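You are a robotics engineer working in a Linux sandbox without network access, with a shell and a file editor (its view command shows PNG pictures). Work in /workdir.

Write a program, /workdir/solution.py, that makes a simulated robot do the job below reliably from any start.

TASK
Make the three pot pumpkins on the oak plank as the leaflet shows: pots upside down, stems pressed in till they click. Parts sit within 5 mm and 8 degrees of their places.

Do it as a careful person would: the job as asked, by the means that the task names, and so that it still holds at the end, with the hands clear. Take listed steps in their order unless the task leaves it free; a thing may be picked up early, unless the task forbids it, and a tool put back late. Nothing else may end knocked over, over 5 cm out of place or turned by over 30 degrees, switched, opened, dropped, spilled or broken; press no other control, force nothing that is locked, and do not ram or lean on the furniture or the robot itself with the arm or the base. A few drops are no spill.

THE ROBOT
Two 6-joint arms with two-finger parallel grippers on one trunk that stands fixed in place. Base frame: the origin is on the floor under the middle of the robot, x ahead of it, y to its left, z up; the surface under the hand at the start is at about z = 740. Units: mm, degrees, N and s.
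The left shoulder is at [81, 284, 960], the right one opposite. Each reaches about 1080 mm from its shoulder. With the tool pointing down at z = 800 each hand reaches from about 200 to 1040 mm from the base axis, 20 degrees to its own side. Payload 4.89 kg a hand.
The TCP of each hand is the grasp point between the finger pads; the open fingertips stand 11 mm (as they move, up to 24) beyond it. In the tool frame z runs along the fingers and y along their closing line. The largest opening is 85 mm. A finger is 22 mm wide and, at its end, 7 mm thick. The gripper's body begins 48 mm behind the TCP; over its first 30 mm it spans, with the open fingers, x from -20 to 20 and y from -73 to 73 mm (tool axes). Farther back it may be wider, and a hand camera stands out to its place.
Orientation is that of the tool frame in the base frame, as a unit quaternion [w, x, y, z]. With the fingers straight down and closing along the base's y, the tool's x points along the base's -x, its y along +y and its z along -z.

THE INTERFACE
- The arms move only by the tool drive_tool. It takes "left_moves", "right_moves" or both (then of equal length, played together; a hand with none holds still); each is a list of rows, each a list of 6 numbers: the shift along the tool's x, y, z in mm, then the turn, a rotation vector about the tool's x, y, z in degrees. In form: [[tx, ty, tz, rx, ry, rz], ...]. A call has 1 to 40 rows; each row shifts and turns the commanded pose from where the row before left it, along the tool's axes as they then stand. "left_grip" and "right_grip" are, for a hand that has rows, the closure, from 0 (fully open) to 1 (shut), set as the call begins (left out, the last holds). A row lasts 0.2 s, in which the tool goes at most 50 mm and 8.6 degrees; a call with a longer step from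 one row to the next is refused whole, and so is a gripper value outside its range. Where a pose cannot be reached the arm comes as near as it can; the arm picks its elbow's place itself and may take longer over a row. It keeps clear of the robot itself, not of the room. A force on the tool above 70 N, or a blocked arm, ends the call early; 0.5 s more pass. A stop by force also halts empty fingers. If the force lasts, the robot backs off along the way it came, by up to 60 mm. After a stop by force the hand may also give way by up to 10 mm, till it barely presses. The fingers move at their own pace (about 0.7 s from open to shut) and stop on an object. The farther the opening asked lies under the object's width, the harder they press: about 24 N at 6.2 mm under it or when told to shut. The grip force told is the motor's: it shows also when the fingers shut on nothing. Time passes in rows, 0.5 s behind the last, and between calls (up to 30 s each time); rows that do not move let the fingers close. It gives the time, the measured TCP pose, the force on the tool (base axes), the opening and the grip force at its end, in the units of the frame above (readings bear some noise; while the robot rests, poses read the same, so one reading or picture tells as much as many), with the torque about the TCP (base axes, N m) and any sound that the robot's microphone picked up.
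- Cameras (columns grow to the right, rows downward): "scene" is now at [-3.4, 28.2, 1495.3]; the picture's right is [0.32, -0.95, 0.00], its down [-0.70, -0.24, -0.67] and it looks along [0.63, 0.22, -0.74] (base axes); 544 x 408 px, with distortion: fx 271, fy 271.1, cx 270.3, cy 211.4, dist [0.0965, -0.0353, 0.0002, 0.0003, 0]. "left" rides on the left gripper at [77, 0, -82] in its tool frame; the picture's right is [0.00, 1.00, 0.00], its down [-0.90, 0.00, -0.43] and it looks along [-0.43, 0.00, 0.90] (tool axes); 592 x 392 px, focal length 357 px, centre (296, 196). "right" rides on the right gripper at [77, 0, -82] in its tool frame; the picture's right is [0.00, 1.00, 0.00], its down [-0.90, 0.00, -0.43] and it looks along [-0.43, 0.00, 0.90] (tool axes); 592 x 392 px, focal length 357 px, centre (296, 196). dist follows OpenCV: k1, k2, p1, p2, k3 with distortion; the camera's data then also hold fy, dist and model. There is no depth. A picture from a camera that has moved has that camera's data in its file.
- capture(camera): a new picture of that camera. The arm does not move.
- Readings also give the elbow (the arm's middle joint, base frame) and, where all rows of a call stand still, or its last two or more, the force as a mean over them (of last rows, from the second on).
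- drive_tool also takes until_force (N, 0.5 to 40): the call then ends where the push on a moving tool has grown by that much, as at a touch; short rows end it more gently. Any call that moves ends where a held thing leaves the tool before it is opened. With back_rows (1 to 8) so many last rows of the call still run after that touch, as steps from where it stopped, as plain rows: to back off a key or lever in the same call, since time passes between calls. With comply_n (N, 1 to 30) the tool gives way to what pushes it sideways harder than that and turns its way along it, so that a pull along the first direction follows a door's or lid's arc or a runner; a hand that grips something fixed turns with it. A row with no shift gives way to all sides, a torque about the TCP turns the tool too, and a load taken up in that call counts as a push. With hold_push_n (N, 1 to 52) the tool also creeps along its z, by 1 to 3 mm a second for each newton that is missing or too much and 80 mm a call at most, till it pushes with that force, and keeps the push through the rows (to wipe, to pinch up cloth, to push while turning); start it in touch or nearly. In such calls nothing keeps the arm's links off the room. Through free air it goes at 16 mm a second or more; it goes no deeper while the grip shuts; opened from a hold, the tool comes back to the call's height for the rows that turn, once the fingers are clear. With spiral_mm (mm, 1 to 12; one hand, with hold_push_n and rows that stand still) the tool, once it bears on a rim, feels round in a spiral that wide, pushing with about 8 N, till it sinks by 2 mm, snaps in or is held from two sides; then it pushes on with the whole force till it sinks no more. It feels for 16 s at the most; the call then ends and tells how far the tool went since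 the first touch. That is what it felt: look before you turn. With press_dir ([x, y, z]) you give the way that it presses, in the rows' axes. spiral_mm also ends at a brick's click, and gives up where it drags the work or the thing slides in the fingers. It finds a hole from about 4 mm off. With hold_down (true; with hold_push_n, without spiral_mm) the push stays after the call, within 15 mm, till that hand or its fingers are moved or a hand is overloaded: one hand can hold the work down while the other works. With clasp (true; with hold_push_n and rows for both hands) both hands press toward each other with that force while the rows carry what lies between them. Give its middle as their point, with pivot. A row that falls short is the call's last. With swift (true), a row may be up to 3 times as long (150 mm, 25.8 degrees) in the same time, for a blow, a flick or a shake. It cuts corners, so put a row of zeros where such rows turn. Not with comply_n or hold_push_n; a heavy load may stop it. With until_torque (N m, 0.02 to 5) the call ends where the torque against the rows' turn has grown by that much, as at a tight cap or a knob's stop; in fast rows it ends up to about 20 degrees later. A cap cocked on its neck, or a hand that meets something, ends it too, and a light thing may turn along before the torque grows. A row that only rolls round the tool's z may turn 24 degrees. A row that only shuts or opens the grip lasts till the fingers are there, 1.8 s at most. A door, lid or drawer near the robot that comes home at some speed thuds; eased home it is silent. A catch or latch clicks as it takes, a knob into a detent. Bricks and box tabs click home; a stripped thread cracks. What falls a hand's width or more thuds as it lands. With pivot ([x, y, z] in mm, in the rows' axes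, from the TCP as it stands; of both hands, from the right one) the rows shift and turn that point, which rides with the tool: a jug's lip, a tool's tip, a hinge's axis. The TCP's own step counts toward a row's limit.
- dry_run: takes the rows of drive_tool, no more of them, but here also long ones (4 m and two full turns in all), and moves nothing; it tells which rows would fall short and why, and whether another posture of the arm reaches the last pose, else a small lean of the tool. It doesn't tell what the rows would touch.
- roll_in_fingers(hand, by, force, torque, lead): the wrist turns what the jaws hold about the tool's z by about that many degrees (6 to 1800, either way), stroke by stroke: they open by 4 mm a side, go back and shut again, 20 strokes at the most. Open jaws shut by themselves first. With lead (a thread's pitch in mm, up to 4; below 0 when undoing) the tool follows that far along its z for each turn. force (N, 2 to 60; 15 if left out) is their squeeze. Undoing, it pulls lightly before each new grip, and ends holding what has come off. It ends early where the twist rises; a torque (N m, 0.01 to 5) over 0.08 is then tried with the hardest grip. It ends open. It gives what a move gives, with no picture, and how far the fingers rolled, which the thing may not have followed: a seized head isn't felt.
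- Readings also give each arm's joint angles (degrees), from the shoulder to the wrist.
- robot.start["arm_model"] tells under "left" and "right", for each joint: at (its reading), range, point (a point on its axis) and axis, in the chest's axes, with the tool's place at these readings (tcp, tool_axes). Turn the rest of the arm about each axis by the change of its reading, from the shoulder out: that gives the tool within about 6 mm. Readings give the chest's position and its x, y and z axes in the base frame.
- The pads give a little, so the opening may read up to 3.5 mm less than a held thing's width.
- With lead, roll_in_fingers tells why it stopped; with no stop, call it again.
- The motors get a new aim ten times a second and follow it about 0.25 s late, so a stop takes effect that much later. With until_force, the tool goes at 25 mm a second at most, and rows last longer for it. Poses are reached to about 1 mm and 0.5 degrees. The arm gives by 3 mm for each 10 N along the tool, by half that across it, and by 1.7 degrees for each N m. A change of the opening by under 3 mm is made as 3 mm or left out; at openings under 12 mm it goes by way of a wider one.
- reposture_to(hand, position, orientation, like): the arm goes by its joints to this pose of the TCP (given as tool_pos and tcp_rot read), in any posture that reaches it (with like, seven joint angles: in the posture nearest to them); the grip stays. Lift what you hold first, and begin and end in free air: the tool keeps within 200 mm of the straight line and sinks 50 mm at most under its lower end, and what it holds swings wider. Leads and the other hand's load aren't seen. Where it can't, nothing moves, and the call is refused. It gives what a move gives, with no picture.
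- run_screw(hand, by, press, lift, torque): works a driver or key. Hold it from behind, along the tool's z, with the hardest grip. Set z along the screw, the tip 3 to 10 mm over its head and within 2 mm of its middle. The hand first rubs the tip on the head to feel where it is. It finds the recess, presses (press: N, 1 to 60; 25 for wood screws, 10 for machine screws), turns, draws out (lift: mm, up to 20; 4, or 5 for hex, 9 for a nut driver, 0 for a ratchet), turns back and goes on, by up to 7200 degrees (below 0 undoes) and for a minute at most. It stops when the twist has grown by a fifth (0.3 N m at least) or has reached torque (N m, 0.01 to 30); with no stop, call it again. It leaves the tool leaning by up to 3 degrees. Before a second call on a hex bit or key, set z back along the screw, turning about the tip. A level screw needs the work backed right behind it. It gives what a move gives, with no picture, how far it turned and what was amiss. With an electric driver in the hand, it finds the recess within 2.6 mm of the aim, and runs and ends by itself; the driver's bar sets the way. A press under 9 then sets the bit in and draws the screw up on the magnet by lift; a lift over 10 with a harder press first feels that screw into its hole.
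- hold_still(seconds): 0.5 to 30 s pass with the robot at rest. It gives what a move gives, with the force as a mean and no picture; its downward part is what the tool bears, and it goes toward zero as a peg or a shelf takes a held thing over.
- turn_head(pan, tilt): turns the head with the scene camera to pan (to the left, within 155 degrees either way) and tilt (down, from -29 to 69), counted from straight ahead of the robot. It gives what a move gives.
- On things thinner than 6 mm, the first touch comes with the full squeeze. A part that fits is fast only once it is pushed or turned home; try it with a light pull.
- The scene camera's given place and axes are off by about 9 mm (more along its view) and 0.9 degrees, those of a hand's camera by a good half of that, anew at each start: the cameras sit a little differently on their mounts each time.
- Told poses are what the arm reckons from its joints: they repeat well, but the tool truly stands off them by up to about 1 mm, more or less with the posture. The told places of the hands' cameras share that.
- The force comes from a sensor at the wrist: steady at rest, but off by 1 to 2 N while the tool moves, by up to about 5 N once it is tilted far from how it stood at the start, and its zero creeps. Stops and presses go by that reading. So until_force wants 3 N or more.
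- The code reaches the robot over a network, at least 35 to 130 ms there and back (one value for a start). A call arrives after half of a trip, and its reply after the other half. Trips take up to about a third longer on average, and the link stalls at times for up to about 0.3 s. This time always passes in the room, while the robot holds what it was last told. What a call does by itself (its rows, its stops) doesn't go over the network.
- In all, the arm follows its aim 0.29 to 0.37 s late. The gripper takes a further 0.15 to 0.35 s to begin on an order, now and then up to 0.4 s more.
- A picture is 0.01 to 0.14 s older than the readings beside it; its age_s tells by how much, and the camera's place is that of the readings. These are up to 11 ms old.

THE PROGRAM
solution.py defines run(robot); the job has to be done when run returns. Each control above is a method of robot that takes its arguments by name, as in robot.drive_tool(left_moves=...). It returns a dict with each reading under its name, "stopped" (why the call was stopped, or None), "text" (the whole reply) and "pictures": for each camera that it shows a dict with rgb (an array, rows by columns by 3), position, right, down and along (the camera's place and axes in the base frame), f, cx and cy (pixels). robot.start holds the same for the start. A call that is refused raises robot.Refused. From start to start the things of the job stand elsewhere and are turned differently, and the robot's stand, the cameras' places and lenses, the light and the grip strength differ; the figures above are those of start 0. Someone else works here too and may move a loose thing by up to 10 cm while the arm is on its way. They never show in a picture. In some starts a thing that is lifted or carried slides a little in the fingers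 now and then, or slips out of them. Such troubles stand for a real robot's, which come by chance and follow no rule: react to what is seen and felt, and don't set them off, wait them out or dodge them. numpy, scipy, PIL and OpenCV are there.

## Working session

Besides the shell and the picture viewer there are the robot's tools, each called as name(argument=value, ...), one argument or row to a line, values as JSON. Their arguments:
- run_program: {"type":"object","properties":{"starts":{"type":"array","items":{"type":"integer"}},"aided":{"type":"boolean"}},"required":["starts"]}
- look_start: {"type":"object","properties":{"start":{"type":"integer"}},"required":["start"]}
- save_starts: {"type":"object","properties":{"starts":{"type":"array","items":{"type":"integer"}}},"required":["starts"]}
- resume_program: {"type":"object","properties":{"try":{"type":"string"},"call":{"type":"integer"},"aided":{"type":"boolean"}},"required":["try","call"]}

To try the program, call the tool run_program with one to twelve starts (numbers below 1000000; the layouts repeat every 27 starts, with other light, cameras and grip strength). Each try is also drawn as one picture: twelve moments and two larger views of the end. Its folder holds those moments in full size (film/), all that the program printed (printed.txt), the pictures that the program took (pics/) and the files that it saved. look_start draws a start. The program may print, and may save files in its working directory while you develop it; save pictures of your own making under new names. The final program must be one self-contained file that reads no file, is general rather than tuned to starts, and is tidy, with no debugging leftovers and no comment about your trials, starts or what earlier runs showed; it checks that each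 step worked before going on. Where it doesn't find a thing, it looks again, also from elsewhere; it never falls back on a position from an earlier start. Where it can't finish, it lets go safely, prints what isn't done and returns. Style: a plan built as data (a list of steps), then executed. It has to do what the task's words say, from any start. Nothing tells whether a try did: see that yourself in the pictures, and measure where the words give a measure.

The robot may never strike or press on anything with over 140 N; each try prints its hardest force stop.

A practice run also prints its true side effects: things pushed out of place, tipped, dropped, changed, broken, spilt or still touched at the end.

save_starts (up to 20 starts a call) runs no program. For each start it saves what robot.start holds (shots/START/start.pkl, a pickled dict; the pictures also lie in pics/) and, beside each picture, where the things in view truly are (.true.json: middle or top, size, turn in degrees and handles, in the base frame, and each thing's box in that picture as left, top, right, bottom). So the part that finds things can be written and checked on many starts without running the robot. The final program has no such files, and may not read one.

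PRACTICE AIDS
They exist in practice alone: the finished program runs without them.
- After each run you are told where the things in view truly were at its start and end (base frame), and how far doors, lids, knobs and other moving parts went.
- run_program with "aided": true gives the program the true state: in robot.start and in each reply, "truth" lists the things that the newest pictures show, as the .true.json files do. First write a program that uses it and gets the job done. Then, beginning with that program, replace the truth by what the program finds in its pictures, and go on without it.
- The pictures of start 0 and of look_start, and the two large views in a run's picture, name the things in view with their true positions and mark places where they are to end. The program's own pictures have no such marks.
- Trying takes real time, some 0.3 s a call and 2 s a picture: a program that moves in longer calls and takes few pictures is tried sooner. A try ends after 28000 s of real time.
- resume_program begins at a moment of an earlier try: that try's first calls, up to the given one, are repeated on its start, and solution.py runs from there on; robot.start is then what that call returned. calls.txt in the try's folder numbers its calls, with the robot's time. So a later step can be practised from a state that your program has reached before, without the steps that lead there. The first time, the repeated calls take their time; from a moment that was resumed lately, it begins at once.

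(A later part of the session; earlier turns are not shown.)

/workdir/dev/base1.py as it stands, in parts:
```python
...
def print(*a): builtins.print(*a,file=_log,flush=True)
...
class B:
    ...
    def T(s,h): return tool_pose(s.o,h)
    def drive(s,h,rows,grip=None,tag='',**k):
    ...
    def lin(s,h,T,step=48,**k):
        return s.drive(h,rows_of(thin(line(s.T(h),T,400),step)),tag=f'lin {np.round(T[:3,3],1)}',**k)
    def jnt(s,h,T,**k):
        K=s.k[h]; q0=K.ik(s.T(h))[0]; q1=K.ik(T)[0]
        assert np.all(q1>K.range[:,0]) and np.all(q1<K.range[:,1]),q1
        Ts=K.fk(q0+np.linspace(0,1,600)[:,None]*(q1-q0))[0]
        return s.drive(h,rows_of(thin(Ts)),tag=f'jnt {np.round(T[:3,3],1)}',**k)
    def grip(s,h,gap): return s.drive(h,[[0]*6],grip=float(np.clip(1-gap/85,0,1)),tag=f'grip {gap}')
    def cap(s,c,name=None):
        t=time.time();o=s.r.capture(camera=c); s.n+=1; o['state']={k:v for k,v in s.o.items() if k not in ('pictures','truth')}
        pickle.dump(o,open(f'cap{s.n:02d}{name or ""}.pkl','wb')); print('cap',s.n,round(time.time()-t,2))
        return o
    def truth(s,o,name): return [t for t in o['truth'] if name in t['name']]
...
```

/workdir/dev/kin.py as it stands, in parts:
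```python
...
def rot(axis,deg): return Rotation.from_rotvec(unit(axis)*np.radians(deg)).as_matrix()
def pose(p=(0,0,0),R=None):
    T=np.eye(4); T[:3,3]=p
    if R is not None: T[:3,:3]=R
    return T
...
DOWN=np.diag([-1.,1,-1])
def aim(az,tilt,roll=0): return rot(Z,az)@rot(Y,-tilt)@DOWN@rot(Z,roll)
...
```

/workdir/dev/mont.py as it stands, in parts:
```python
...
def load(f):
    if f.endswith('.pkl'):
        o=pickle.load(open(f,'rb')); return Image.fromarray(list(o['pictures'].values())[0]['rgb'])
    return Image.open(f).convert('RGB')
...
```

View /workdir/start0/pics/000_scene.png

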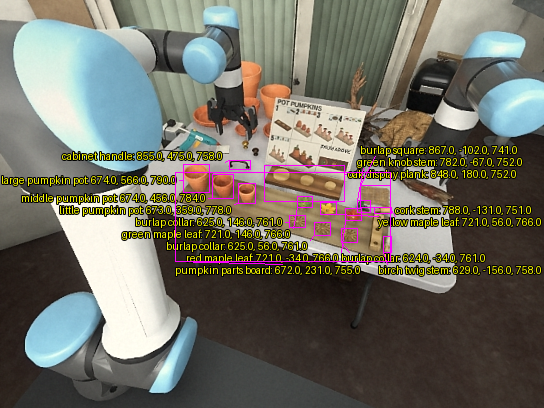

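View /workdir/pics/b.png

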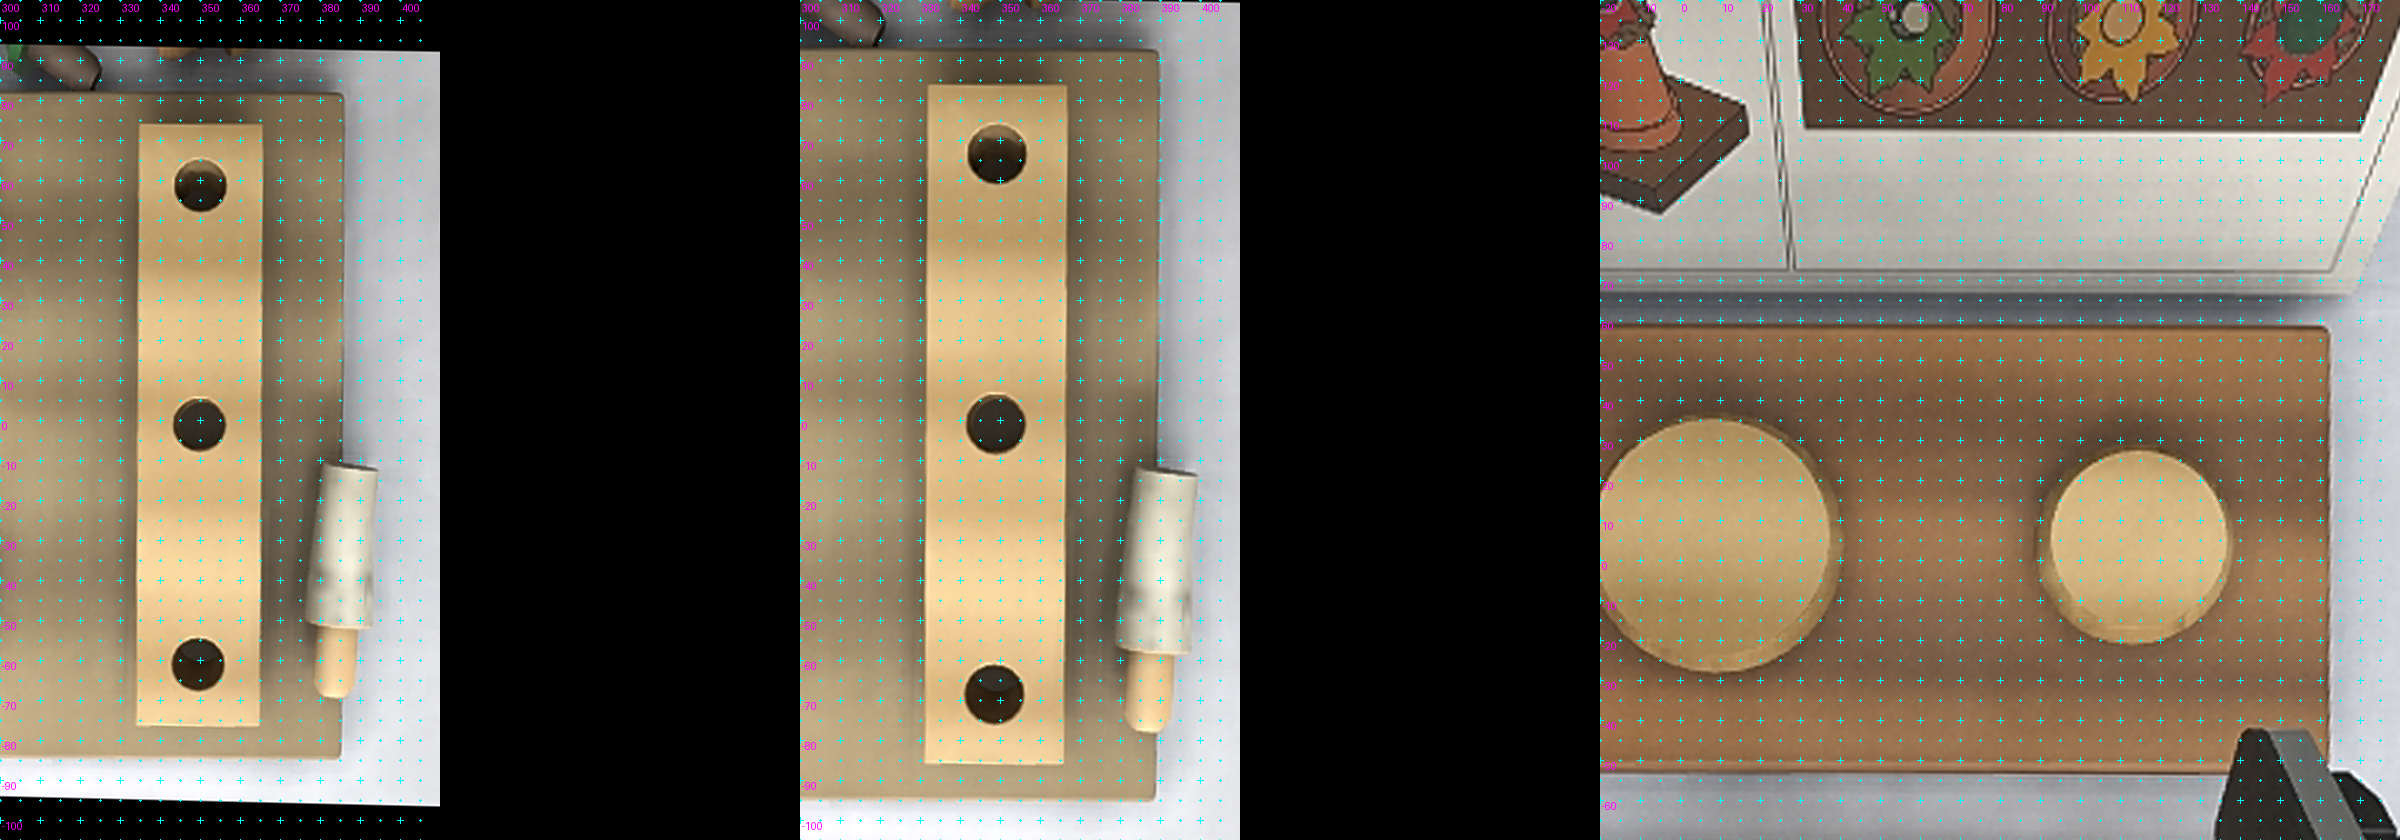

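```bash
cd /workdir; cat dev/t3.py dev/t4.py tab.py; python3 -c "
import json
d=json.load(open('shots/0/pics/000_scene.true.json'))
for t in (d if isinstance(d,list) else d.get('things',d)): print(t)
"; ls runs/008_start0 runs/007_start0
```

```text
exec(open('dev/shapefit.py').read())
def pot(p):
    R,R2,hb,Rc,Rb,H,Ri,rh,t,Rib=p
    return Lathe([(Ri,0),(R-.7,0),(R,.7),(R2,hb),(Rc,hb),(Rb+.15,H-.8),(Rb-.7,H),(rh,H),(rh,H-t),(Rib,H-t)],creases=(0,3,6,7,8))
ims=[]
for par,P,vs in (([46,45.3,18,42.3,28.5,82,40.5,6,6,24],(674,566,831),[L(1),L(2),loadv('004',10)]),([39,38.5,15.5,35.5,24,70,34,6,6,19],(674,456,819),[L(3),L(4),L(2),L(1),loadv('004',10)]),([32,31.6,13,29,21.5,58,27,6,6,16],(673,359,807),[L(5),L(6),L(3),L(4),loadv('004',10)])):
    I=[[shift(*P)@turn(X,180),vs]]
    S=shapefit(pot,par,I,[2,2,.3,.1,.1,.01],step=2.5)
    ims+=[overlay(v,[(S,I[0][0])],380,step=2.5) for v in vs[:2]]
def cork(p):
    rt,c,rp,Lp,r0,r1,H=p
    return Lathe([(0,-Lp),(rt,-Lp),(rp,c-Lp),(rp,0),(r0-.4,0),(r0,.5),(r1,H-.8),(r1-.8,H),(0,H)],creases=(1,4,7))
def lying(P,az,el,mid): return shift(*P)@turn(Z,az)@turn(Y,90-el)@shift(z=-mid)
vs=[L(15),L(16),L(17),L(18),loadv('004',11),loadv('004',12)]
I=[[lying((788,-131,751),-68,0,9),vs]]; S=shapefit(cork,[3.8,3,5.6,18.5,10.3,11,36],I,[3,3,2,5,5,5],reach=8); ims+=[overlay(v,[(S,I[0][0])],380) for v in vs[:3]]
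def knob(p):
    rt,c,rp,Lp,rf,hf,rf2,hf2,rn,hn,rn2,hn2,r1,h1,r2,h2,r3,h3,r4,h4,r5,h5,H=p
    return Lathe([(0,-Lp),(rt,-Lp),(rp,c-Lp),(rp,0),(rf,0),(rf,hf),(rf2,hf2),(rn,hn),(rn2,hn2),(r1,h1),(r2,h2),(r3,h3),(r4,h4),(r5,h5),(0,H)],creases=(1,4))
I=[[lying((782,-67,752),52,12,8),vs]]; S=shapefit(knob,[3.8,3,5.6,18,11.5,2.5,9,4.5,5.5,7,5.5,13,10,16,15,19.5,16,24,13.5,29,8,32.5,34],I,[3,3,2,5,5,5],reach=8); ims+=[overlay(v,[(S,I[0][0])],380) for v in vs[1:4]]+[overlay(vs[4],[(S,I[0][0])],380)]
sheet(ims,5)
exec(open('dev/shapefit.py').read())
ims=[]
half=np.array([(0,43),(4.8,32.5),(7.2,33.2),(9,27),(9.4,20.5),(18.3,24.2),(19.8,22.6),(28,24),(24.8,15.5),(25,13),(22,7.5),(18.2,4.3),(24.2,-4.7),(19.5,-8),(13,-10),(7,-11.7),(0,-12.2)])
def leaf(p):
    h=p[5:].reshape(-1,2).copy(); h[0,0]=h[-1,0]=0
    o=np.r_[h[::-1],h[1:-1]*(-1,1)]
    z=p[0]+p[1]*(o[:,0]/28)**2+p[2]*(o[:,1]/43)**2+0*p[3]
    return Sheet([np.c_[o,z]],(p[3],p[4]),0,1.5)
vs=[L(7),L(8),L(9),loadv('004',8),loadv('004',9)]
I=[[shift(706,146,763)@turn(Z,-90),vs],[shift(706,56,763)@turn(Z,-90),[L(7),L(9),loadv('004',8)]],[shift(706,-34,763)@turn(Z,-90),[loadv('004',11),loadv('004',13)]]]
S=shapefit(leaf,np.r_[1.5,2.5,4,7.4,2,half.ravel()],I,[2,2,.05,.05,.05,1],psig=.7); ims+=[overlay(v,[(S,I[0][0])],380) for v in vs[:3]]
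def collar(p):
    a=np.arange(112)*2*np.pi/112; d=np.c_[np.cos(a),np.sin(a),0*a]
    def wave(r,z,amp,ph,w): return d*(r+w*np.cos(28*(a-np.radians(ph))))[:,None]+(z+amp*np.cos(14*(a-np.radians(ph))))[:,None]*Z
    return Sheet([wave(*p[:5]),wave(*p[5:10])],(p[10],p[11]),1.5,5.5)
vs=[L(10),L(8),loadv('004',9),loadv('004',12)]
best=[]
for ph in (0,6.4,12.9,19.3):
  for ph2 in (0,6.4,12.9,19.3):
    S=collar([25.8,2,1.6,ph,.3,24,6.2,1.6,ph2,.3,7.5,6.5]); T=shift(624,146,757)@turn(Z,-90)
    best.append((round(fit(S,T,vs[:3]+[L(11)],[1,1,.1,.1,.1,.1],reach=2).support,3),ph,ph2))
print(sorted(best)[::-1][:5]); _,ph,ph2=max(best)
I=[[shift(624,146,757)@turn(Z,-90),vs[:3]+[L(11)]],[shift(624,-34,757)@turn(Z,-90),[loadv('004',12),loadv('004',13)]]]
S=shapefit(collar,[25.8,2,1.6,ph,.3,24,6.2,1.6,ph2,.3,7.5,6.5],I,[2,2,.05,.05,.05,.1],reach=2); ims+=[overlay(v,[(S,I[0][0])],380) for v in vs[:2]]+[overlay(L(11),[(S,I[0][0])],380)]
def plank(p):
    return Group([(Block((-p[0],-p[1],0),(p[0],p[1],p[2])),(0,0,0))]+[(Lathe([(0,20),(r,20),(r,20+p[3]),(r-p[4],p[5]),(0,p[5])],creases=(1,3)),(x,0,0)) for x,r in p[6:].reshape(3,2)])
vs=[L(12),L(13),L(14),loadv('004',1),loadv('004',8)]
I=[[shift(848,180,740)@turn(Z,-90),vs]]
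S=shapefit(plank,[155,52.5,19.5,2.5,2.5,25,-98,36,12,29,108,22.5],I,[2,2,.05,.05,.05,1],step=3,reach=6); ims+=[overlay(v,[(S,I[0][0])],760,step=3)[190:570] for v in vs[:2]]
sheet(ims[:6],6,'pics/b.png')
a=np.array(Image.open('pics/b.png'))
Image.fromarray(np.vstack([a[:,:1140],a[:,1140:],np.hstack(ims[6:])[:,:1140]])).save('pics/a.png')
sheet([rect(L(22),[672,231,771],-Y,X,300,410,-105,105,4),rect(L(22),[672,231,749],-Y,X,300,410,-105,105,4),rect(L(12),[848,180,740],-Y,X,-20,180,-70,140,4)],3,'pics/b.png')
import json,pickle,glob
for s in range(27):
    th={}
    for c in ['scene','left','right']:
        for t in json.load(open(f'shots/{s}/pics/000_{c}.true.json'))['things']:
            th[(t['name'],tuple(t['centre']))]=t
    d=pickle.load(open(f'shots/{s}/start.pkl','rb'))
    print('==',s,d['left_tool_pos'],d['right_tool_pos'],d['text'].split('\n')[-1], d['chest position'])
    for k in sorted(th):
        t=th[k]
        if 'collar' in k[0] or 'square' in k[0]: continue
        print('   ',t['name'][:14],[int(x) for x in t['centre']],t.get('yaw'),t.get('tilt'), end=';')
    print()
{'name': 'oak display plank', 'centre': [848.0, 180.0, 752.0], 'size': [310.0, 105.0, 25.0], 'yaw': -90.0, 'tilt': 0, 'foot_top_z': [740.0, 765.0], 'box': [264, 165, 344, 201]}
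{'name': 'large pumpkin pot', 'centre': [674.0, 566.0, 790.0], 'size': [92.0, 92.0, 82.0], 'yaw': -90.0, 'tilt': 180, 'foot_top_z': [749.0, 831.0], 'box': [183, 164, 209, 192]}
{'name': 'burlap collar', 'centre': [625.0, 146.0, 761.0], 'size': [52.0, 52.0, 8.0], 'yaw': -90.0, 'tilt': 0, 'foot_top_z': [757.0, 765.0], 'box': [289, 215, 305, 227]}
{'name': 'green maple leaf', 'centre': [721.0, 146.0, 766.0], 'size': [55.0, 55.0, 6.0], 'yaw': -90.0, 'tilt': 0, 'foot_top_z': [763.0, 770.0], 'box': [297, 196, 312, 207]}
{'name': 'middle pumpkin pot', 'centre': [674.0, 456.0, 784.0], 'size': [78.0, 78.0, 70.0], 'yaw': -90.0, 'tilt': 180, 'foot_top_z': [749.0, 819.0], 'box': [212, 174, 233, 198]}
{'name': 'burlap collar', 'centre': [625.0, 56.0, 761.0], 'size': [52.0, 52.0, 8.0], 'yaw': -90.0, 'tilt': 0, 'foot_top_z': [757.0, 765.0], 'box': [314, 222, 330, 235]}
{'name': 'yellow maple leaf', 'centre': [721.0, 56.0, 766.0], 'size': [55.0, 55.0, 6.0], 'yaw': -90.0, 'tilt': 0, 'foot_top_z': [763.0, 770.0], 'box': [320, 202, 336, 214]}
{'name': 'little pumpkin pot', 'centre': [673.0, 359.0, 778.0], 'size': [64.0, 64.0, 58.0], 'yaw': -90.0, 'tilt': 180, 'foot_top_z': [749.0, 807.0], 'box': [238, 183, 255, 203]}
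{'name': 'burlap collar', 'centre': [624.0, -34.0, 761.0], 'size': [52.0, 52.0, 8.0], 'yaw': -90.0, 'tilt': 0, 'foot_top_z': [757.0, 765.0], 'box': [341, 228, 357, 242]}
{'name': 'red maple leaf', 'centre': [721.0, -34.0, 766.0], 'size': [55.0, 55.0, 6.0], 'yaw': -90.0, 'tilt': 0, 'foot_top_z': [763.0, 770.0], 'box': [345, 208, 361, 220]}
{'name': 'birch twig stem', 'centre': [629.0, -156.0, 758.0], 'size': [22.0, 19.0, 60.0], 'yaw': 60.0, 'tilt': 97, 'foot_top_z': [741.0, 774.0], 'box': [383, 236, 391, 252]}
{'name': 'cork stem', 'centre': [788.0, -131.0, 751.0], 'size': [22.0, 21.0, 54.0], 'yaw': -157.0, 'tilt': 90, 'foot_top_z': [740.0, 762.0], 'box': [374, 207, 391, 213]}
{'name': 'green knob stem', 'centre': [782.0, -67.0, 752.0], 'size': [32.0, 32.0, 52.0], 'yaw': -84.0, 'tilt': 78, 'foot_top_z': [729.0, 775.0], 'box': [357, 200, 370, 212]}
{'name': 'pumpkin parts board', 'centre': [672.0, 231.0, 755.0], 'size': [780.0, 190.0, 31.0], 'yaw': -90.0, 'tilt': 0, 'foot_top_z': [740.0, 771.0], 'box': [175, 172, 390, 261]}
{'name': 'cabinet handle', 'centre': [855.0, 475.0, 758.0], 'size': [94.0, 18.0, 38.0], 'yaw': -78.0, 'tilt': 0, 'foot_top_z': [739.0, 778.0], 'box': [229, 160, 250, 169]}
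{'name': 'burlap square', 'centre': [867.0, -102.0, 741.0], 'corners': [[928.0, -150.0, 741.0], [914.0, -42.0, 741.0], [805.0, -52.0, 740.0], [820.0, -161.0, 740.0]], 'top_z': 741.0, 'own_corners': [[805.0, -52.0, 740.0], [820.0, -161.0, 740.0], [928.0, -150.0, 741.0], [914.0, -42.0, 741.0]], 'lies_open': 1.0, 'box': [360, 185, 390, 207]}
runs/007_start0:
calls.txt
cap01.pkl
cap02.pkl
cap03.pkl
cap04.pkl
cap05.pkl
cap06.pkl
cap07.pkl
cap08.pkl
cap09.pkl
cap10.pkl
cap11.pkl
cap12.pkl
cap13.pkl
cap14.pkl
cap15.pkl
cap16.pkl
cap17.pkl
cap18.pkl
cap19.pkl
cap20.pkl
cap21.pkl
cap22.pkl
cap23.pkl
cap24.pkl
cap25.pkl
cap26.pkl
cap27.pkl
cap28.pkl
cap29.pkl
cap30.pkl
cap31.pkl
cap32.pkl
film
film.png
log.txt
pics
printed.txt
solution.py

runs/008_start0:
calls.txt
cap01potL.pkl
cap02potL.pkl
cap03potM.pkl
cap04potM.pkl
cap05potS.pkl
cap06potS.pkl
cap07leaf.pkl
cap08leaf.pkl
cap09leaf.pkl
cap10collar.pkl
cap11collar.pkl
cap12plank.pkl
cap13plank.pkl
cap14plank.pkl
cap15cork.pkl
cap16cork.pkl
cap17knob.pkl
cap18knob.pkl
cap19birch.pkl
cap20birch.pkl
cap21birch.pkl
cap22rack.pkl
cap23rack.pkl
cap24rack.pkl
film
film.png
log.txt
pics
printed.txt
solution.py
```

```bash
cd /workdir; cat dev/mont.py; ls pics runs/008_start0/pics | head -80; python3 tab.py
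```

```text
import sys,pickle
from PIL import Image, ImageDraw
import numpy as np
def load(f):
    if f.endswith('.pkl'):
        o=pickle.load(open(f,'rb')); return Image.fromarray(list(o['pictures'].values())[0]['rgb'])
    return Image.open(f).convert('RGB')
def mont(files,out,cols=2,scale=1,flip=False):
    ims=[load(f) for f in files]
    if flip: ims=[m.rotate(180) for m in ims]
    ims=[m.resize((int(m.width*scale),int(m.height*scale)),Image.LANCZOS) for m in ims]
    w=max(m.width for m in ims);h=max(m.height for m in ims)
    W=Image.new('RGB',(w*cols,h*((len(ims)+cols-1)//cols)))
    for i,m in enumerate(ims):
        ImageDraw.Draw(m).text((3,3),files[i].split('/')[-1],fill=(255,255,0))
        W.paste(m,((i%cols)*w,(i//cols)*h))
    W.save(out)
if __name__=='__main__':
    mont(sys.argv[5:],sys.argv[1],int(sys.argv[2]),float(sys.argv[3]),sys.argv[4]=='f')
pics:
a.png
b.png
c.png

runs/008_start0/pics:
000_left.json
000_left.png
000_right.json
000_right.png
000_scene.json
000_scene.png
005_left.json
005_left.png
010_left.json
010_left.png
015_left.json
015_left.png
020_left.json
020_left.png
025_left.json
025_left.png
030_left.json
030_left.png
034_left.json
034_left.png
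039_left.json
039_left.png
044_left.json
044_left.png
049_left.json
049_left.png
054_left.json
054_left.png
059_left.json
059_left.png
064_left.json
064_left.png
069_left.json
069_left.png
075_right.json
075_right.png
080_right.json
080_right.png
084_right.json
084_right.png
089_right.json
089_right.png
094_right.json
094_right.png
099_right.json
099_right.png
103_right.json
103_right.png
108_right.json
108_right.png
113_right.json
113_right.png
117_right.json
117_right.png
== 0 [658.2, 376.8, 1041.1] [628.3, -149.5, 1044.7] head pan, tilt: [18.8, 48.0] [-0.0, 0.0, 959.9]
    birch twig ste [629, -156, 758] 60.0 97;    cabinet handle [855, 475, 758] -78.0 0;    cork stem [788, -131, 751] -157.0 90;    green knob ste [782, -67, 752] -84.0 78;    green maple le [721, 146, 766] -90.0 0;    large pumpkin  [674, 566, 790] -90.0 180;    little pumpkin [673, 359, 778] -90.0 180;    middle pumpkin [674, 456, 784] -90.0 180;    oak display pl [848, 180, 752] -90.0 0;    pumpkin parts  [672, 231, 755] -90.0 0;    red maple leaf [721, -34, 766] -90.0 0;    yellow maple l [721, 56, 766] -90.0 0;
== 1 [662.9, 326.9, 982.8] [529.9, -183.2, 1004.0] head pan, tilt: [-2.0, 40.2] [0.1, 0.0, 959.9]
    birch twig ste [907, -89, 758] -153.0 91;    cork stem [762, -224, 751] -112.0 90;    green knob ste [843, -237, 752] -104.0 78;    green maple le [876, 152, 766] -90.0 0;    large pumpkin  [830, 572, 790] -90.0 180;    little pumpkin [828, 366, 778] -90.0 180;    middle pumpkin [829, 462, 784] -90.0 180;    oak display pl [998, 230, 752] -90.0 0;    pumpkin parts  [827, 238, 755] -90.0 0;    red maple leaf [874, -28, 766] -90.0 0;    yellow maple l [875, 62, 766] -90.0 0;
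== 2 [667.9, 389.9, 1089.9] [651.3, -224.5, 1033.7] head pan, tilt: [10.1, 49.3] [0.1, 0.1, 960.0]
    birch twig ste [513, -222, 749] 91.0 88;    cabinet handle [805, 475, 758] -78.0 0;    cork stem [607, -247, 751] 108.0 90;    green knob ste [702, -284, 752] -129.0 78;    green maple le [668, 107, 766] -89.0 0;    large pumpkin  [609, 526, 790] -89.0 180;    little pumpkin [613, 319, 778] -89.0 180;    middle pumpkin [611, 416, 784] -89.0 180;    oak display pl [798, 180, 752] -90.0 0;    pumpkin parts  [616, 191, 755] -89.0 0;    red maple leaf [672, -73, 766] -89.0 0;    yellow maple l [670, 17, 766] -89.0 0;
== 3 [658.3, 261.3, 1027.4] [694.5, -312.2, 1025.3] head pan, tilt: [2.6, 47.4] [-0.1, -0.1, 959.9]
    birch twig ste [759, -154, 750] -18.0 87;    cabinet handle [805, 375, 758] -78.0 0;    cork stem [585, -369, 751] -88.0 90;    green knob ste [532, -349, 752] 14.0 78;    green maple le [674, -5, 766] -90.0 0;    large pumpkin  [625, 415, 790] -90.0 180;    little pumpkin [625, 208, 778] -90.0 180;    middle pumpkin [625, 305, 784] -90.0 180;    oak display pl [794, 90, 752] -91.0 0;    pumpkin parts  [625, 80, 755] -90.0 0;    red maple leaf [674, -185, 766] -90.0 0;    yellow maple l [674, -95, 766] -90.0 0;
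== 4 [647.4, 287.4, 1068.7] [519.9, -208.7, 1012.8] head pan, tilt: [10.3, 45.8] [-0.1, -0.0, 959.8]
    birch twig ste [628, -247, 749] 92.0 93;    cabinet handle [855, 475, 758] -78.0 0;    cork stem [706, -152, 760] 80.0 90;    green knob ste [817, -127, 752] -107.0 79;    green maple le [719, 81, 766] -91.0 0;    large pumpkin  [677, 501, 790] -91.0 180;    little pumpkin [673, 295, 778] -91.0 180;    middle pumpkin [675, 391, 784] -91.0 180;    oak display pl [848, 180, 752] -90.0 0;    pot pumpkin le [1002, 195, 860] -90.0 0;    pumpkin parts  [671, 167, 755] -91.0 0;    red maple leaf [716, -99, 766] -91.0 0;    yellow maple l [718, -9, 766] -91.0 0;
== 5 [669.0, 301.1, 994.5] [527.1, -190.7, 1082.4] head pan, tilt: [4.3, 41.9] [-0.0, -0.2, 959.9]
    birch twig ste [729, -338, 749] 71.0 87;    cabinet handle [1005, 375, 758] -78.0 0;    cork stem [933, -165, 751] -17.0 90;    green knob ste [697, -53, 752] 157.0 78;    green maple le [874, -5, 766] -90.0 0;    large pumpkin  [825, 415, 790] -90.0 180;    little pumpkin [825, 208, 778] -90.0 180;    middle pumpkin [825, 305, 784] -90.0 180;    oak display pl [998, 80, 752] -90.0 0;    pumpkin parts  [825, 80, 755] -90.0 0;    red maple leaf [874, -185, 766] -90.0 0;    yellow maple l [874, -95, 766] -90.0 0;
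== 6 [577.6, 200.8, 1019.2] [625.1, -412.1, 1004.8] head pan, tilt: [3.8, 46.6] [-0.0, 0.1, 960.0]
    birch twig ste [753, -182, 750] -56.0 95;    cabinet handle [805, 375, 758] -78.0 0;    cork stem [739, -239, 751] 169.0 90;    green knob ste [677, -384, 752] -113.0 78;    green maple le [671, -23, 766] -89.0 0;    large pumpkin  [615, 396, 790] -89.0 180;    little pumpkin [619, 189, 778] -89.0 180;    middle pumpkin [617, 286, 784] -89.0 180;    oak display pl [793, 82, 752] -91.0 0;    pumpkin parts  [621, 61, 755] -89.0 0;    red maple leaf [674, -203, 766] -89.0 0;    yellow maple l [673, -113, 766] -89.0 0;
== 7 [652.6, 329.2, 1012.9] [706.4, -205.7, 987.6] head pan, tilt: [18.2, 44.1] [0.0, -0.0, 960.0]
    birch twig ste [835, -176, 749] 87.0 88;    cabinet handle [955, 525, 758] -78.0 0;    cork stem [678, -154, 758] 12.0 107;    green knob ste [894, -70, 752] -19.0 78;    green maple le [817, 152, 766] -92.0 0;    large pumpkin  [783, 573, 790] -92.0 180;    little pumpkin [775, 366, 778] -92.0 180;    middle pumpkin [779, 463, 784] -92.0 180;    oak display pl [948, 230, 752] -90.0 0;    pumpkin parts  [771, 238, 755] -92.0 0;    red maple leaf [811, -28, 766] -92.0 0;    yellow maple l [814, 62, 766] -92.0 0;
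== 8 [498.4, 338.9, 985.2] [550.0, -105.2, 1027.1] head pan, tilt: [9.9, 43.7] [-0.2, -0.1, 960.0]
    birch twig ste [666, -100, 749] 22.0 87;    cork stem [837, -156, 751] 154.0 90;    green knob ste [868, 2, 752] 101.0 78;    green maple le [801, 229, 766] -90.0 0;    large pumpkin  [753, 649, 790] -90.0 180;    little pumpkin [752, 442, 778] -90.0 180;    middle pumpkin [752, 539, 784] -90.0 180;    oak display pl [948, 280, 752] -90.0 0;    pumpkin parts  [752, 314, 755] -90.0 0;    red maple leaf [801, 49, 766] -90.0 0;    yellow maple l [801, 139, 766] -90.0 0;
== 9 [611.0, 285.4, 1085.1] [650.6, -237.6, 1079.4] head pan, tilt: [6.8, 45.5] [-0.1, 0.1, 959.9]
    birch twig ste [765, -243, 749] 51.0 87;    cabinet handle [855, 475, 758] -78.0 0;    cork stem [705, -266, 751] 50.0 90;    green knob ste [575, -239, 752] -164.0 78;    green maple le [717, 98, 766] -89.0 0;    large pumpkin  [661, 517, 790] -89.0 180;    little pumpkin [664, 310, 778] -89.0 180;    middle pumpkin [663, 407, 784] -89.0 180;    oak display pl [848, 180, 752] -90.0 0;    pumpkin parts  [666, 182, 755] -89.0 0;    red maple leaf [721, -82, 766] -89.0 0;    yellow maple l [719, 8, 766] -89.0 0;
== 10 [687.6, 320.1, 1056.1] [546.4, -126.6, 1062.6] head pan, tilt: [10.6, 44.1] [-0.1, 0.1, 960.0]
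    birch twig ste [682, -179, 749] -46.0 87;    cabinet handle [905, 525, 758] -78.0 0;    cork stem [625, -197, 751] 131.0 90;    green knob ste [796, -234, 752] -19.0 78;    green maple le [768, 153, 766] -89.0 0;    large pumpkin  [711, 572, 790] -89.0 180;    little pumpkin [715, 365, 778] -89.0 180;    middle pumpkin [713, 462, 784] -89.0 180;    oak display pl [898, 230, 752] -90.0 0;    pot pumpkin le [1052, 245, 860] -90.0 0;    pumpkin parts  [717, 237, 755] -89.0 0;    red maple leaf [772, -27, 766] -89.0 0;    yellow maple l [770, 63, 766] -89.0 0;
== 11 [524.2, 196.8, 1089.0] [569.3, -204.5, 989.6] head pan, tilt: [0.0, 35.9] [-0.1, 0.2, 959.7]
    birch twig ste [589, -38, 749] -108.0 91;    cork stem [609, -191, 751] -155.0 90;    green knob ste [873, -93, 752] 17.0 78;    green maple le [774, 45, 766] -90.0 0;    large pumpkin  [725, 465, 790] -90.0 180;    little pumpkin [725, 258, 778] -90.0 180;    middle pumpkin [725, 355, 784] -90.0 180;    oak display pl [898, 130, 752] -90.0 0;    pumpkin parts  [725, 130, 755] -90.0 0;    red maple leaf [774, -135, 766] -90.0 0;    yellow maple l [774, -45, 766] -90.0 0;
== 12 [607.9, 282.8, 1034.4] [556.8, -207.5, 998.1] head pan, tilt: [7.7, 45.3] [-0.1, -0.0, 960.1]
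    birch twig ste [756, -207, 749] -107.0 87;    cabinet handle [905, 475, 758] -78.0 0;    cork stem [812, -199, 751] -65.0 90;    green knob ste [703, -184, 755] -10.0 87;    green maple le [775, 141, 766] -91.0 0;    large pumpkin  [733, 562, 790] -91.0 180;    little pumpkin [729, 355, 778] -91.0 180;    middle pumpkin [731, 452, 784] -91.0 180;    oak display pl [898, 180, 752] -90.0 0;    pumpkin parts  [727, 227, 755] -91.0 0;    red maple leaf [772, -39, 766] -91.0 0;    yellow maple l [773, 51, 766] -91.0 0;
== 13 [584.1, 410.0, 1036.6] [575.3, -172.2, 982.6] head pan, tilt: [7.5, 33.2] [-0.1, 0.0, 960.0]
    birch twig ste [689, -169, 749] 77.0 91;    cork stem [889, -144, 751] -25.0 90;    green knob ste [871, -105, 755] -81.0 86;    green maple le [812, 173, 766] -92.0 0;    large pumpkin  [773, 595, 790] -92.0 180;    little pumpkin [768, 388, 778] -92.0 180;    middle pumpkin [771, 485, 784] -92.0 180;    oak display pl [941, 241, 752] -91.0 0;    pumpkin parts  [765, 260, 755] -92.0 0;    red maple leaf [807, -6, 766] -92.0 0;    yellow maple l [809, 83, 766] -92.0 0;
== 14 [529.8, 295.0, 1084.7] [650.5, -314.8, 996.2] head pan, tilt: [7.8, 44.3] [0.1, 0.0, 960.1]
    birch twig ste [876, -292, 749] -120.0 87;    cork stem [889, -151, 751] 11.0 90;    green knob ste [645, -218, 752] -176.0 78;    green maple le [825, 81, 766] -88.0 0;    large pumpkin  [763, 500, 790] -88.0 180;    little pumpkin [769, 293, 778] -88.0 180;    middle pumpkin [766, 390, 784] -88.0 180;    oak display pl [948, 130, 752] -90.0 0;    pumpkin parts  [773, 165, 755] -88.0 0;    red maple leaf [830, -99, 766] -88.0 0;    yellow maple l [828, -9, 766] -88.0 0;
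== 15 [666.6, 210.0, 1042.2] [524.5, -198.3, 984.2] head pan, tilt: [9.6, 42.7] [-0.1, 0.1, 960.1]
    birch twig ste [878, -298, 749] 17.0 88;    cork stem [700, -70, 751] 146.0 90;    green knob ste [743, -291, 752] 4.0 78;    green maple le [877, 64, 766] -90.0 0;    large pumpkin  [827, 484, 790] -90.0 180;    little pumpkin [827, 277, 778] -90.0 180;    middle pumpkin [827, 374, 784] -90.0 180;    oak display pl [998, 130, 752] -90.0 0;    pumpkin parts  [827, 149, 755] -90.0 0;    red maple leaf [877, -116, 766] -90.0 0;    yellow maple l [877, -26, 766] -90.0 0;
== 16 [537.5, 158.5, 1084.5] [661.9, -281.1, 1040.9] head pan, tilt: [3.9, 46.8] [0.1, 0.1, 960.0]
    birch twig ste [680, -315, 749] 104.0 93;    cork stem [612, -358, 751] -132.0 90;    green knob ste [630, -282, 761] 22.0 78;    green maple le [664, 13, 766] -92.0 0;    large pumpkin  [627, 434, 790] -92.0 180;    little pumpkin [621, 228, 778] -92.0 180;    long palm husk [1030, -265, 753] -137.0 2;    middle pumpkin [623, 325, 784] -92.0 180;    oak display pl [798, 80, 752] -90.0 0;    pumpkin parts  [617, 100, 755] -92.0 0;    red maple leaf [659, -167, 766] -92.0 0;    yellow maple l [662, -77, 766] -92.0 0;
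== 17 [532.3, 176.1, 1026.8] [602.8, -331.0, 1065.6] head pan, tilt: [0.6, 46.8] [-0.1, -0.0, 960.0]
    birch twig ste [573, -357, 749] -107.0 91;    cabinet handle [805, 375, 758] -78.0 0;    cork stem [748, -252, 751] 35.0 90;    green knob ste [666, -347, 755] -171.0 87;    green maple le [666, -20, 766] -89.0 0;    large pumpkin  [610, 399, 790] -89.0 180;    little pumpkin [613, 192, 778] -89.0 180;    middle pumpkin [612, 289, 784] -89.0 180;    oak display pl [790, 85, 752] -88.0 0;    pumpkin parts  [615, 64, 755] -89.0 0;    red maple leaf [668, -200, 766] -89.0 0;    yellow maple l [667, -110, 766] -89.0 0;
== 18 [608.9, 251.0, 1001.4] [650.1, -281.8, 1080.7] head pan, tilt: [7.2, 43.7] [0.1, -0.1, 959.9]
    birch twig ste [651, -206, 749] -161.0 88;    cork stem [899, -58, 751] -42.0 91;    green knob ste [834, -287, 752] 101.0 78;    green maple le [818, 78, 766] -89.0 0;    large pumpkin  [765, 498, 790] -89.0 180;    little pumpkin [766, 291, 778] -89.0 180;    middle pumpkin [766, 388, 784] -89.0 180;    oak display pl [948, 180, 752] -90.0 0;    pumpkin parts  [768, 163, 755] -89.0 0;    red maple leaf [820, -102, 766] -89.0 0;    yellow maple l [819, -12, 766] -89.0 0;
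== 19 [529.3, 302.7, 996.0] [579.6, -173.9, 1028.7] head pan, tilt: [16.2, 37.0] [0.1, -0.1, 960.1]
    birch twig ste [655, 83, 749] -14.0 88;    cork stem [645, -19, 751] -128.0 89;    green knob ste [695, -236, 752] -27.0 78;    green maple le [824, 102, 766] -89.0 0;    large pumpkin  [767, 521, 790] -89.0 180;    little pumpkin [771, 314, 778] -89.0 180;    middle pumpkin [769, 411, 784] -89.0 180;    oak display pl [948, 180, 752] -90.0 0;    pumpkin parts  [773, 186, 755] -89.0 0;    red maple leaf [827, -78, 766] -89.0 0;    yellow maple l [826, 12, 766] -89.0 0;
== 20 [705.1, 371.1, 1002.5] [687.6, -176.2, 999.5] head pan, tilt: [14.0, 47.8] [-0.1, 0.1, 960.0]
    birch twig ste [563, -51, 749] 11.0 88;    cabinet handle [855, 525, 758] -78.0 0;    cork stem [806, -126, 751] 160.0 90;    green knob ste [567, -105, 752] 154.0 78;    green maple le [724, 145, 766] -90.0 0;    large pumpkin  [675, 565, 790] -90.0 180;    little pumpkin [675, 358, 778] -90.0 180;    middle pumpkin [675, 455, 784] -90.0 180;    oak display pl [848, 230, 752] -90.0 0;    pumpkin parts  [675, 230, 755] -90.0 0;    red maple leaf [724, -35, 766] -90.0 0;    yellow maple l [724, 55, 766] -90.0 0;
== 21 [626.3, 320.2, 1088.6] [588.8, -279.5, 1084.1] head pan, tilt: [9.9, 49.2] [-0.1, -0.2, 960.0]
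    birch twig ste [759, -93, 750] 113.0 90;    cabinet handle [805, 475, 758] -78.0 0;    cork stem [724, -174, 753] -76.0 74;    green knob ste [513, -244, 755] 50.0 88;    green maple le [656, 72, 766] -90.0 0;    large pumpkin  [608, 492, 790] -90.0 180;    little pumpkin [607, 285, 778] -90.0 180;    middle pumpkin [608, 382, 784] -90.0 180;    oak display pl [794, 186, 752] -91.0 0;    pot pumpkin le [952, 195, 860] -90.0 0;    pumpkin parts  [607, 157, 755] -90.0 0;    red maple leaf [655, -108, 766] -90.0 0;    yellow maple l [655, -18, 766] -90.0 0;
== 22 [672.3, 319.1, 1086.6] [690.3, -241.9, 1036.6] head pan, tilt: [16.0, 43.0] [-0.0, -0.0, 960.1]
    birch twig ste [837, -68, 749] -9.0 88;    cork stem [607, 53, 753] 62.0 96;    green knob ste [724, -186, 755] -2.0 88;    green maple le [769, 141, 766] -90.0 0;    large pumpkin  [722, 561, 790] -90.0 180;    little pumpkin [720, 354, 778] -90.0 180;    middle pumpkin [721, 451, 784] -90.0 180;    oak display pl [891, 285, 752] 88.0 0;    pumpkin parts  [720, 226, 755] -90.0 0;    red maple leaf [768, -39, 766] -90.0 0;    yellow maple l [768, 51, 766] -90.0 0;
== 23 [529.1, 279.7, 1058.8] [533.1, -173.5, 1043.8] head pan, tilt: [4.3, 47.1] [0.0, -0.2, 960.1]
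    birch twig ste [528, -285, 749] 91.0 91;    cabinet handle [805, 425, 758] -78.0 0;    cork stem [731, -232, 753] -93.0 72;    green knob ste [734, -77, 752] 57.0 78;    green maple le [664, 41, 766] -90.0 0;    large pumpkin  [618, 462, 790] -90.0 180;    little pumpkin [616, 255, 778] -90.0 180;    middle pumpkin [617, 352, 784] -90.0 180;    oak display pl [798, 130, 752] -90.0 0;    pumpkin parts  [615, 127, 755] -90.0 0;    red maple leaf [663, -139, 766] -90.0 0;    yellow maple l [663, -49, 766] -90.0 0;
== 24 [660.1, 366.1, 1019.4] [619.2, -159.9, 1006.5] head pan, tilt: [10.8, 43.3] [-0.1, 0.0, 960.0]
    birch twig ste [772, -189, 749] 127.0 87;    cabinet handle [905, 525, 758] -78.0 0;    cork stem [860, -53, 751] -24.0 92;    green knob ste [827, -131, 755] 102.0 88;    green maple le [774, 145, 766] -90.0 0;    large pumpkin  [725, 565, 790] -90.0 180;    little pumpkin [725, 358, 778] -90.0 180;    middle pumpkin [725, 455, 784] -90.0 180;    oak display pl [898, 230, 752] -90.0 0;    pumpkin parts  [725, 230, 755] -90.0 0;    red maple leaf [774, -35, 766] -90.0 0;    yellow maple l [774, 55, 766] -90.0 0;
== 25 [533.8, 170.2, 1021.0] [524.8, -196.4, 1005.3] head pan, tilt: [4.6, 48.3] [0.0, -0.0, 959.9]
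    birch twig ste [718, -238, 758] -54.0 91;    cork stem [506, -172, 753] -128.0 74;    green knob ste [679, -307, 752] -109.0 78;    green maple le [674, 45, 766] -90.0 0;    large pumpkin  [625, 465, 790] -90.0 180;    little pumpkin [625, 258, 778] -90.0 180;    middle pumpkin [625, 355, 784] -90.0 180;    oak display pl [798, 130, 752] -90.0 0;    pumpkin parts  [625, 130, 755] -90.0 0;    red maple leaf [674, -135, 766] -90.0 0;    yellow maple l [674, -45, 766] -90.0 0;
== 26 [577.8, 207.5, 1057.2] [622.7, -205.3, 1038.9] head pan, tilt: [9.4, 41.5] [-0.1, 0.0, 960.0]
    birch twig ste [705, -101, 749] -119.0 97;    cork stem [827, -252, 751] 88.0 90;    green knob ste [907, -234, 752] -131.0 78;    green maple le [880, 102, 766] -90.0 0;    large pumpkin  [831, 522, 790] -90.0 180;    little pumpkin [831, 315, 778] -90.0 180;    middle pumpkin [831, 412, 784] -90.0 180;    oak display pl [998, 180, 752] -90.0 0;    pumpkin parts  [831, 187, 755] -90.0 0;    red maple leaf [880, -78, 766] -90.0 0;    yellow maple l [880, 12, 766] -90.0 0;
```

```bash
cd /workdir; R=runs/008_start0; python3 dev/mont.py pics/a.png 3 1 f $R/cap01*.pkl $R/cap08*.pkl $R/cap10*.pkl $R/cap11*.pkl $R/cap12*.pkl $R/cap14*.pkl $R/cap19*.pkl $R/cap20*.pkl $R/cap21*.pkl
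```

```text
(no output)
```

View /workdir/pics/a.png

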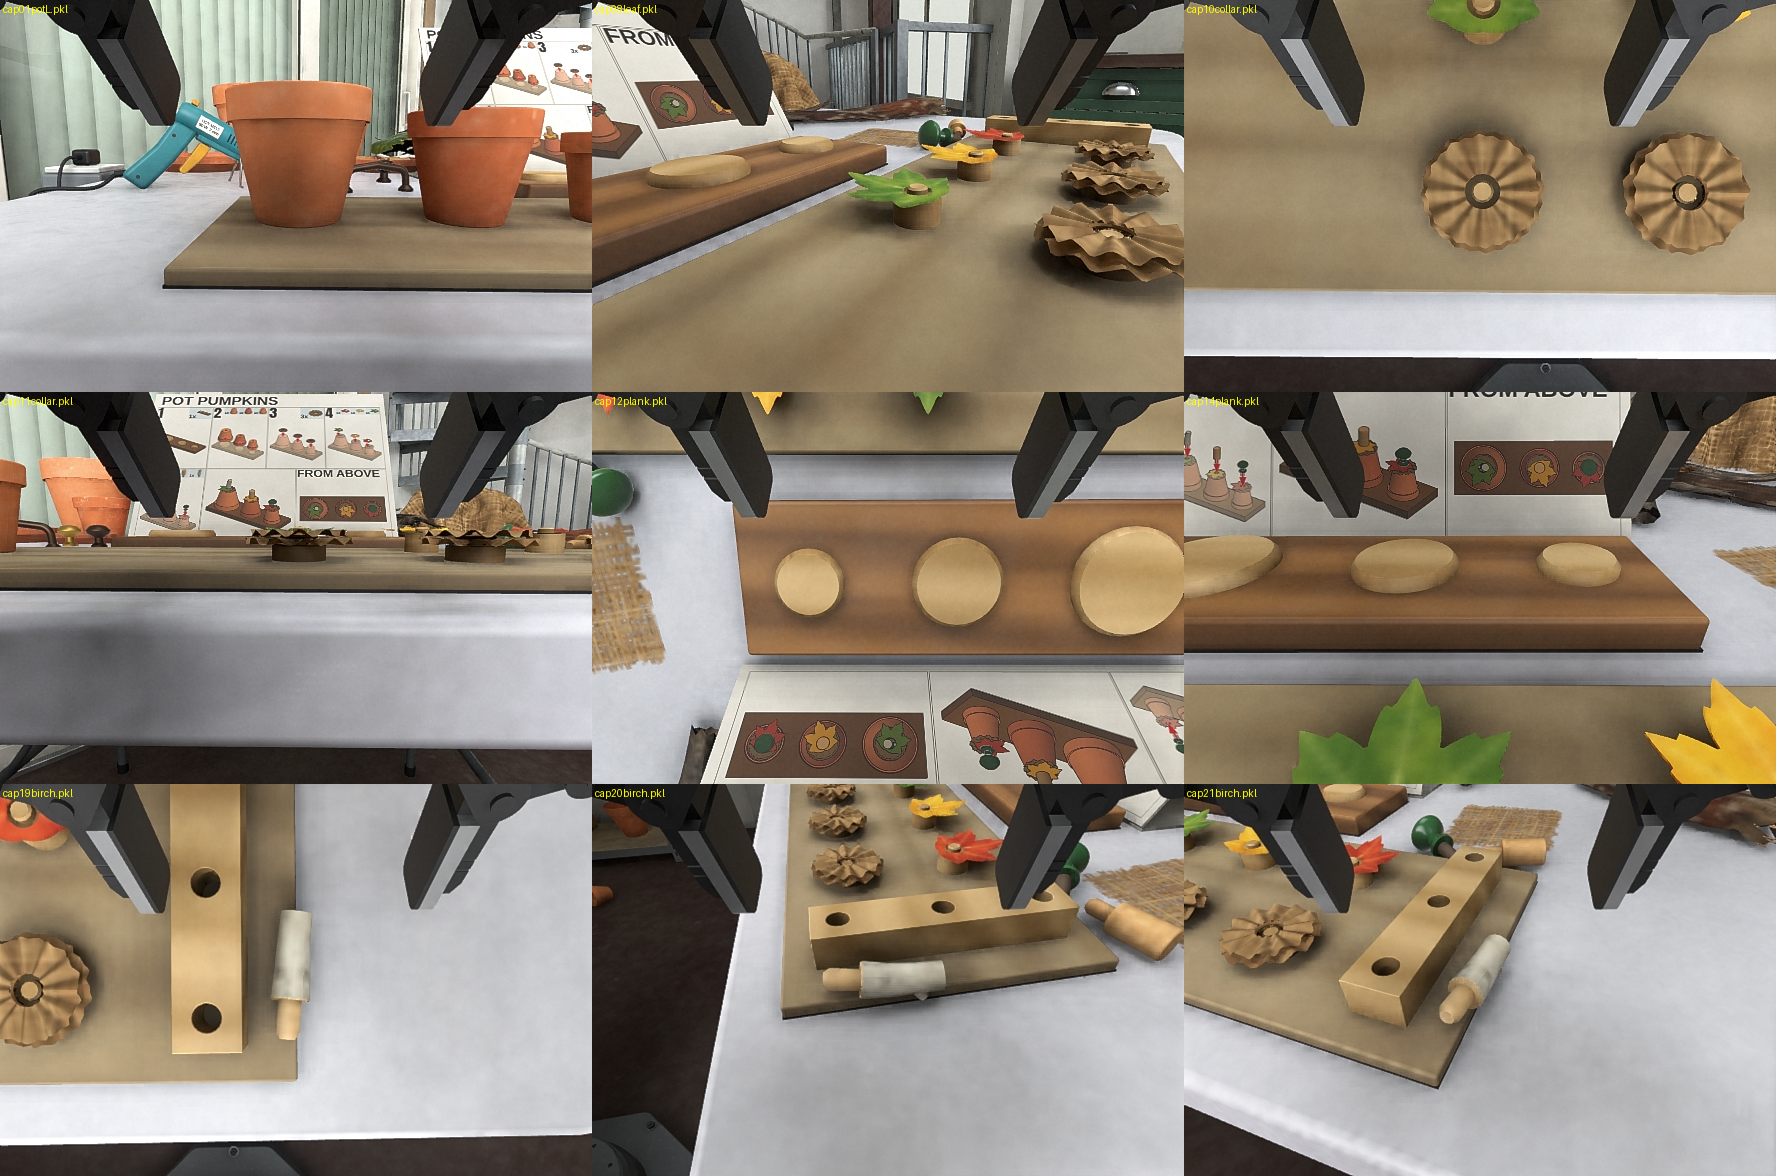

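```bash
cd /workdir; cat > dev/e2.py <<'EOF'
def run(robot):
    b=B(robot); h='left'
    def tip(g): return np.sqrt(57.15**2-(g/2-5.4)**2)-32.4
    def tr(n):
        o=b.cap(h); print('   TRUTH',[(t['name'][:8],t['centre'],t.get('yaw'),t.get('tilt')) for t in b.truth(o,n) if abs(t['centre'][1]-b.T(h)[1,3])<50])
    def test(P,roll,tilt,w,name,lift=0,op=72):
        R=aim(roll,tilt,0); T=pose(np.array(P)-R[:,2]*(tip(w)-3)+Z*11*abs(np.sin(np.radians(tilt)))*0,R); U=pose(T[:3,3]+[0,0,45],R)
        print('=====',name,P,roll,tilt)
        b.lin(h,U,grip=1-op/85); b.lin(h,T,step=10,until_force=6); b.grip(h,0); b.drive(h,[[0]*6]*2,tag='still'); tr(name)
        if lift:
            b.lin(h,pose(T[:3,3]+[0,0,lift],R),step=10); tr(name); b.lin(h,T,step=5)
        b.grip(h,op); b.lin(h,U); tr(name)
    b.jnt('right',pose([550,-450,1050],DOWN))
    b.jnt(h,pose([706,146,900],DOWN))
    test([730,146,762],0,0,56,'leaf',20)
    test([715,146,762],0,0,56,'leaf')
    test([701,146,762],0,0,56,'leaf')
    test([715,147.5,762],28.5,0,60,'leaf',20)
    test([721,146,762],90,0,56,'leaf',20)
    test([728,146,764],0,-35,56,'leaf',20)
    b.jnt(h,pose([625,146,860],DOWN))
    test([625,146,760.5],0,0,52,'collar',20)
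    test([625,146,760.5],13,0,52,'collar')
    test([625,146,764],0,-35,52,'collar',20)
    b.jnt(h,pose([625,146,930],DOWN))
    # pot rim pinch, on the -Y side of the large pot
    R=rot(X,12)@DOWN; P=np.array([674,566-43+12*np.tan(np.radians(12)),831-4]); T=pose(P,R)
    b.jnt(h,pose(P-R[:,2]*90,R),grip=1-30/85); b.lin(h,T,step=10,until_force=6); b.grip(h,0); b.drive(h,[[0]*6]*2,tag='still'); tr('pot')
    b.lin(h,pose(P+[0,0,40],R),step=10); b.drive(h,[[0]*6]*3,tag='still'); tr('pot')
    b.lin(h,pose(P+[0,0,-6],R),step=5,until_force=5); b.drive(h,[[0]*6]*3,tag='still'); b.drive(h,[[0,0,-2,0,0,0]],tag='up2'); b.drive(h,[[0]*6]*3,tag='still'); b.grip(h,30); b.lin(h,pose(P-R[:,2]*60,R)); tr('pot')
EOF
cat dev/kin.py dev/base1.py dev/e2.py > solution.py
```

```text
(no output)
```

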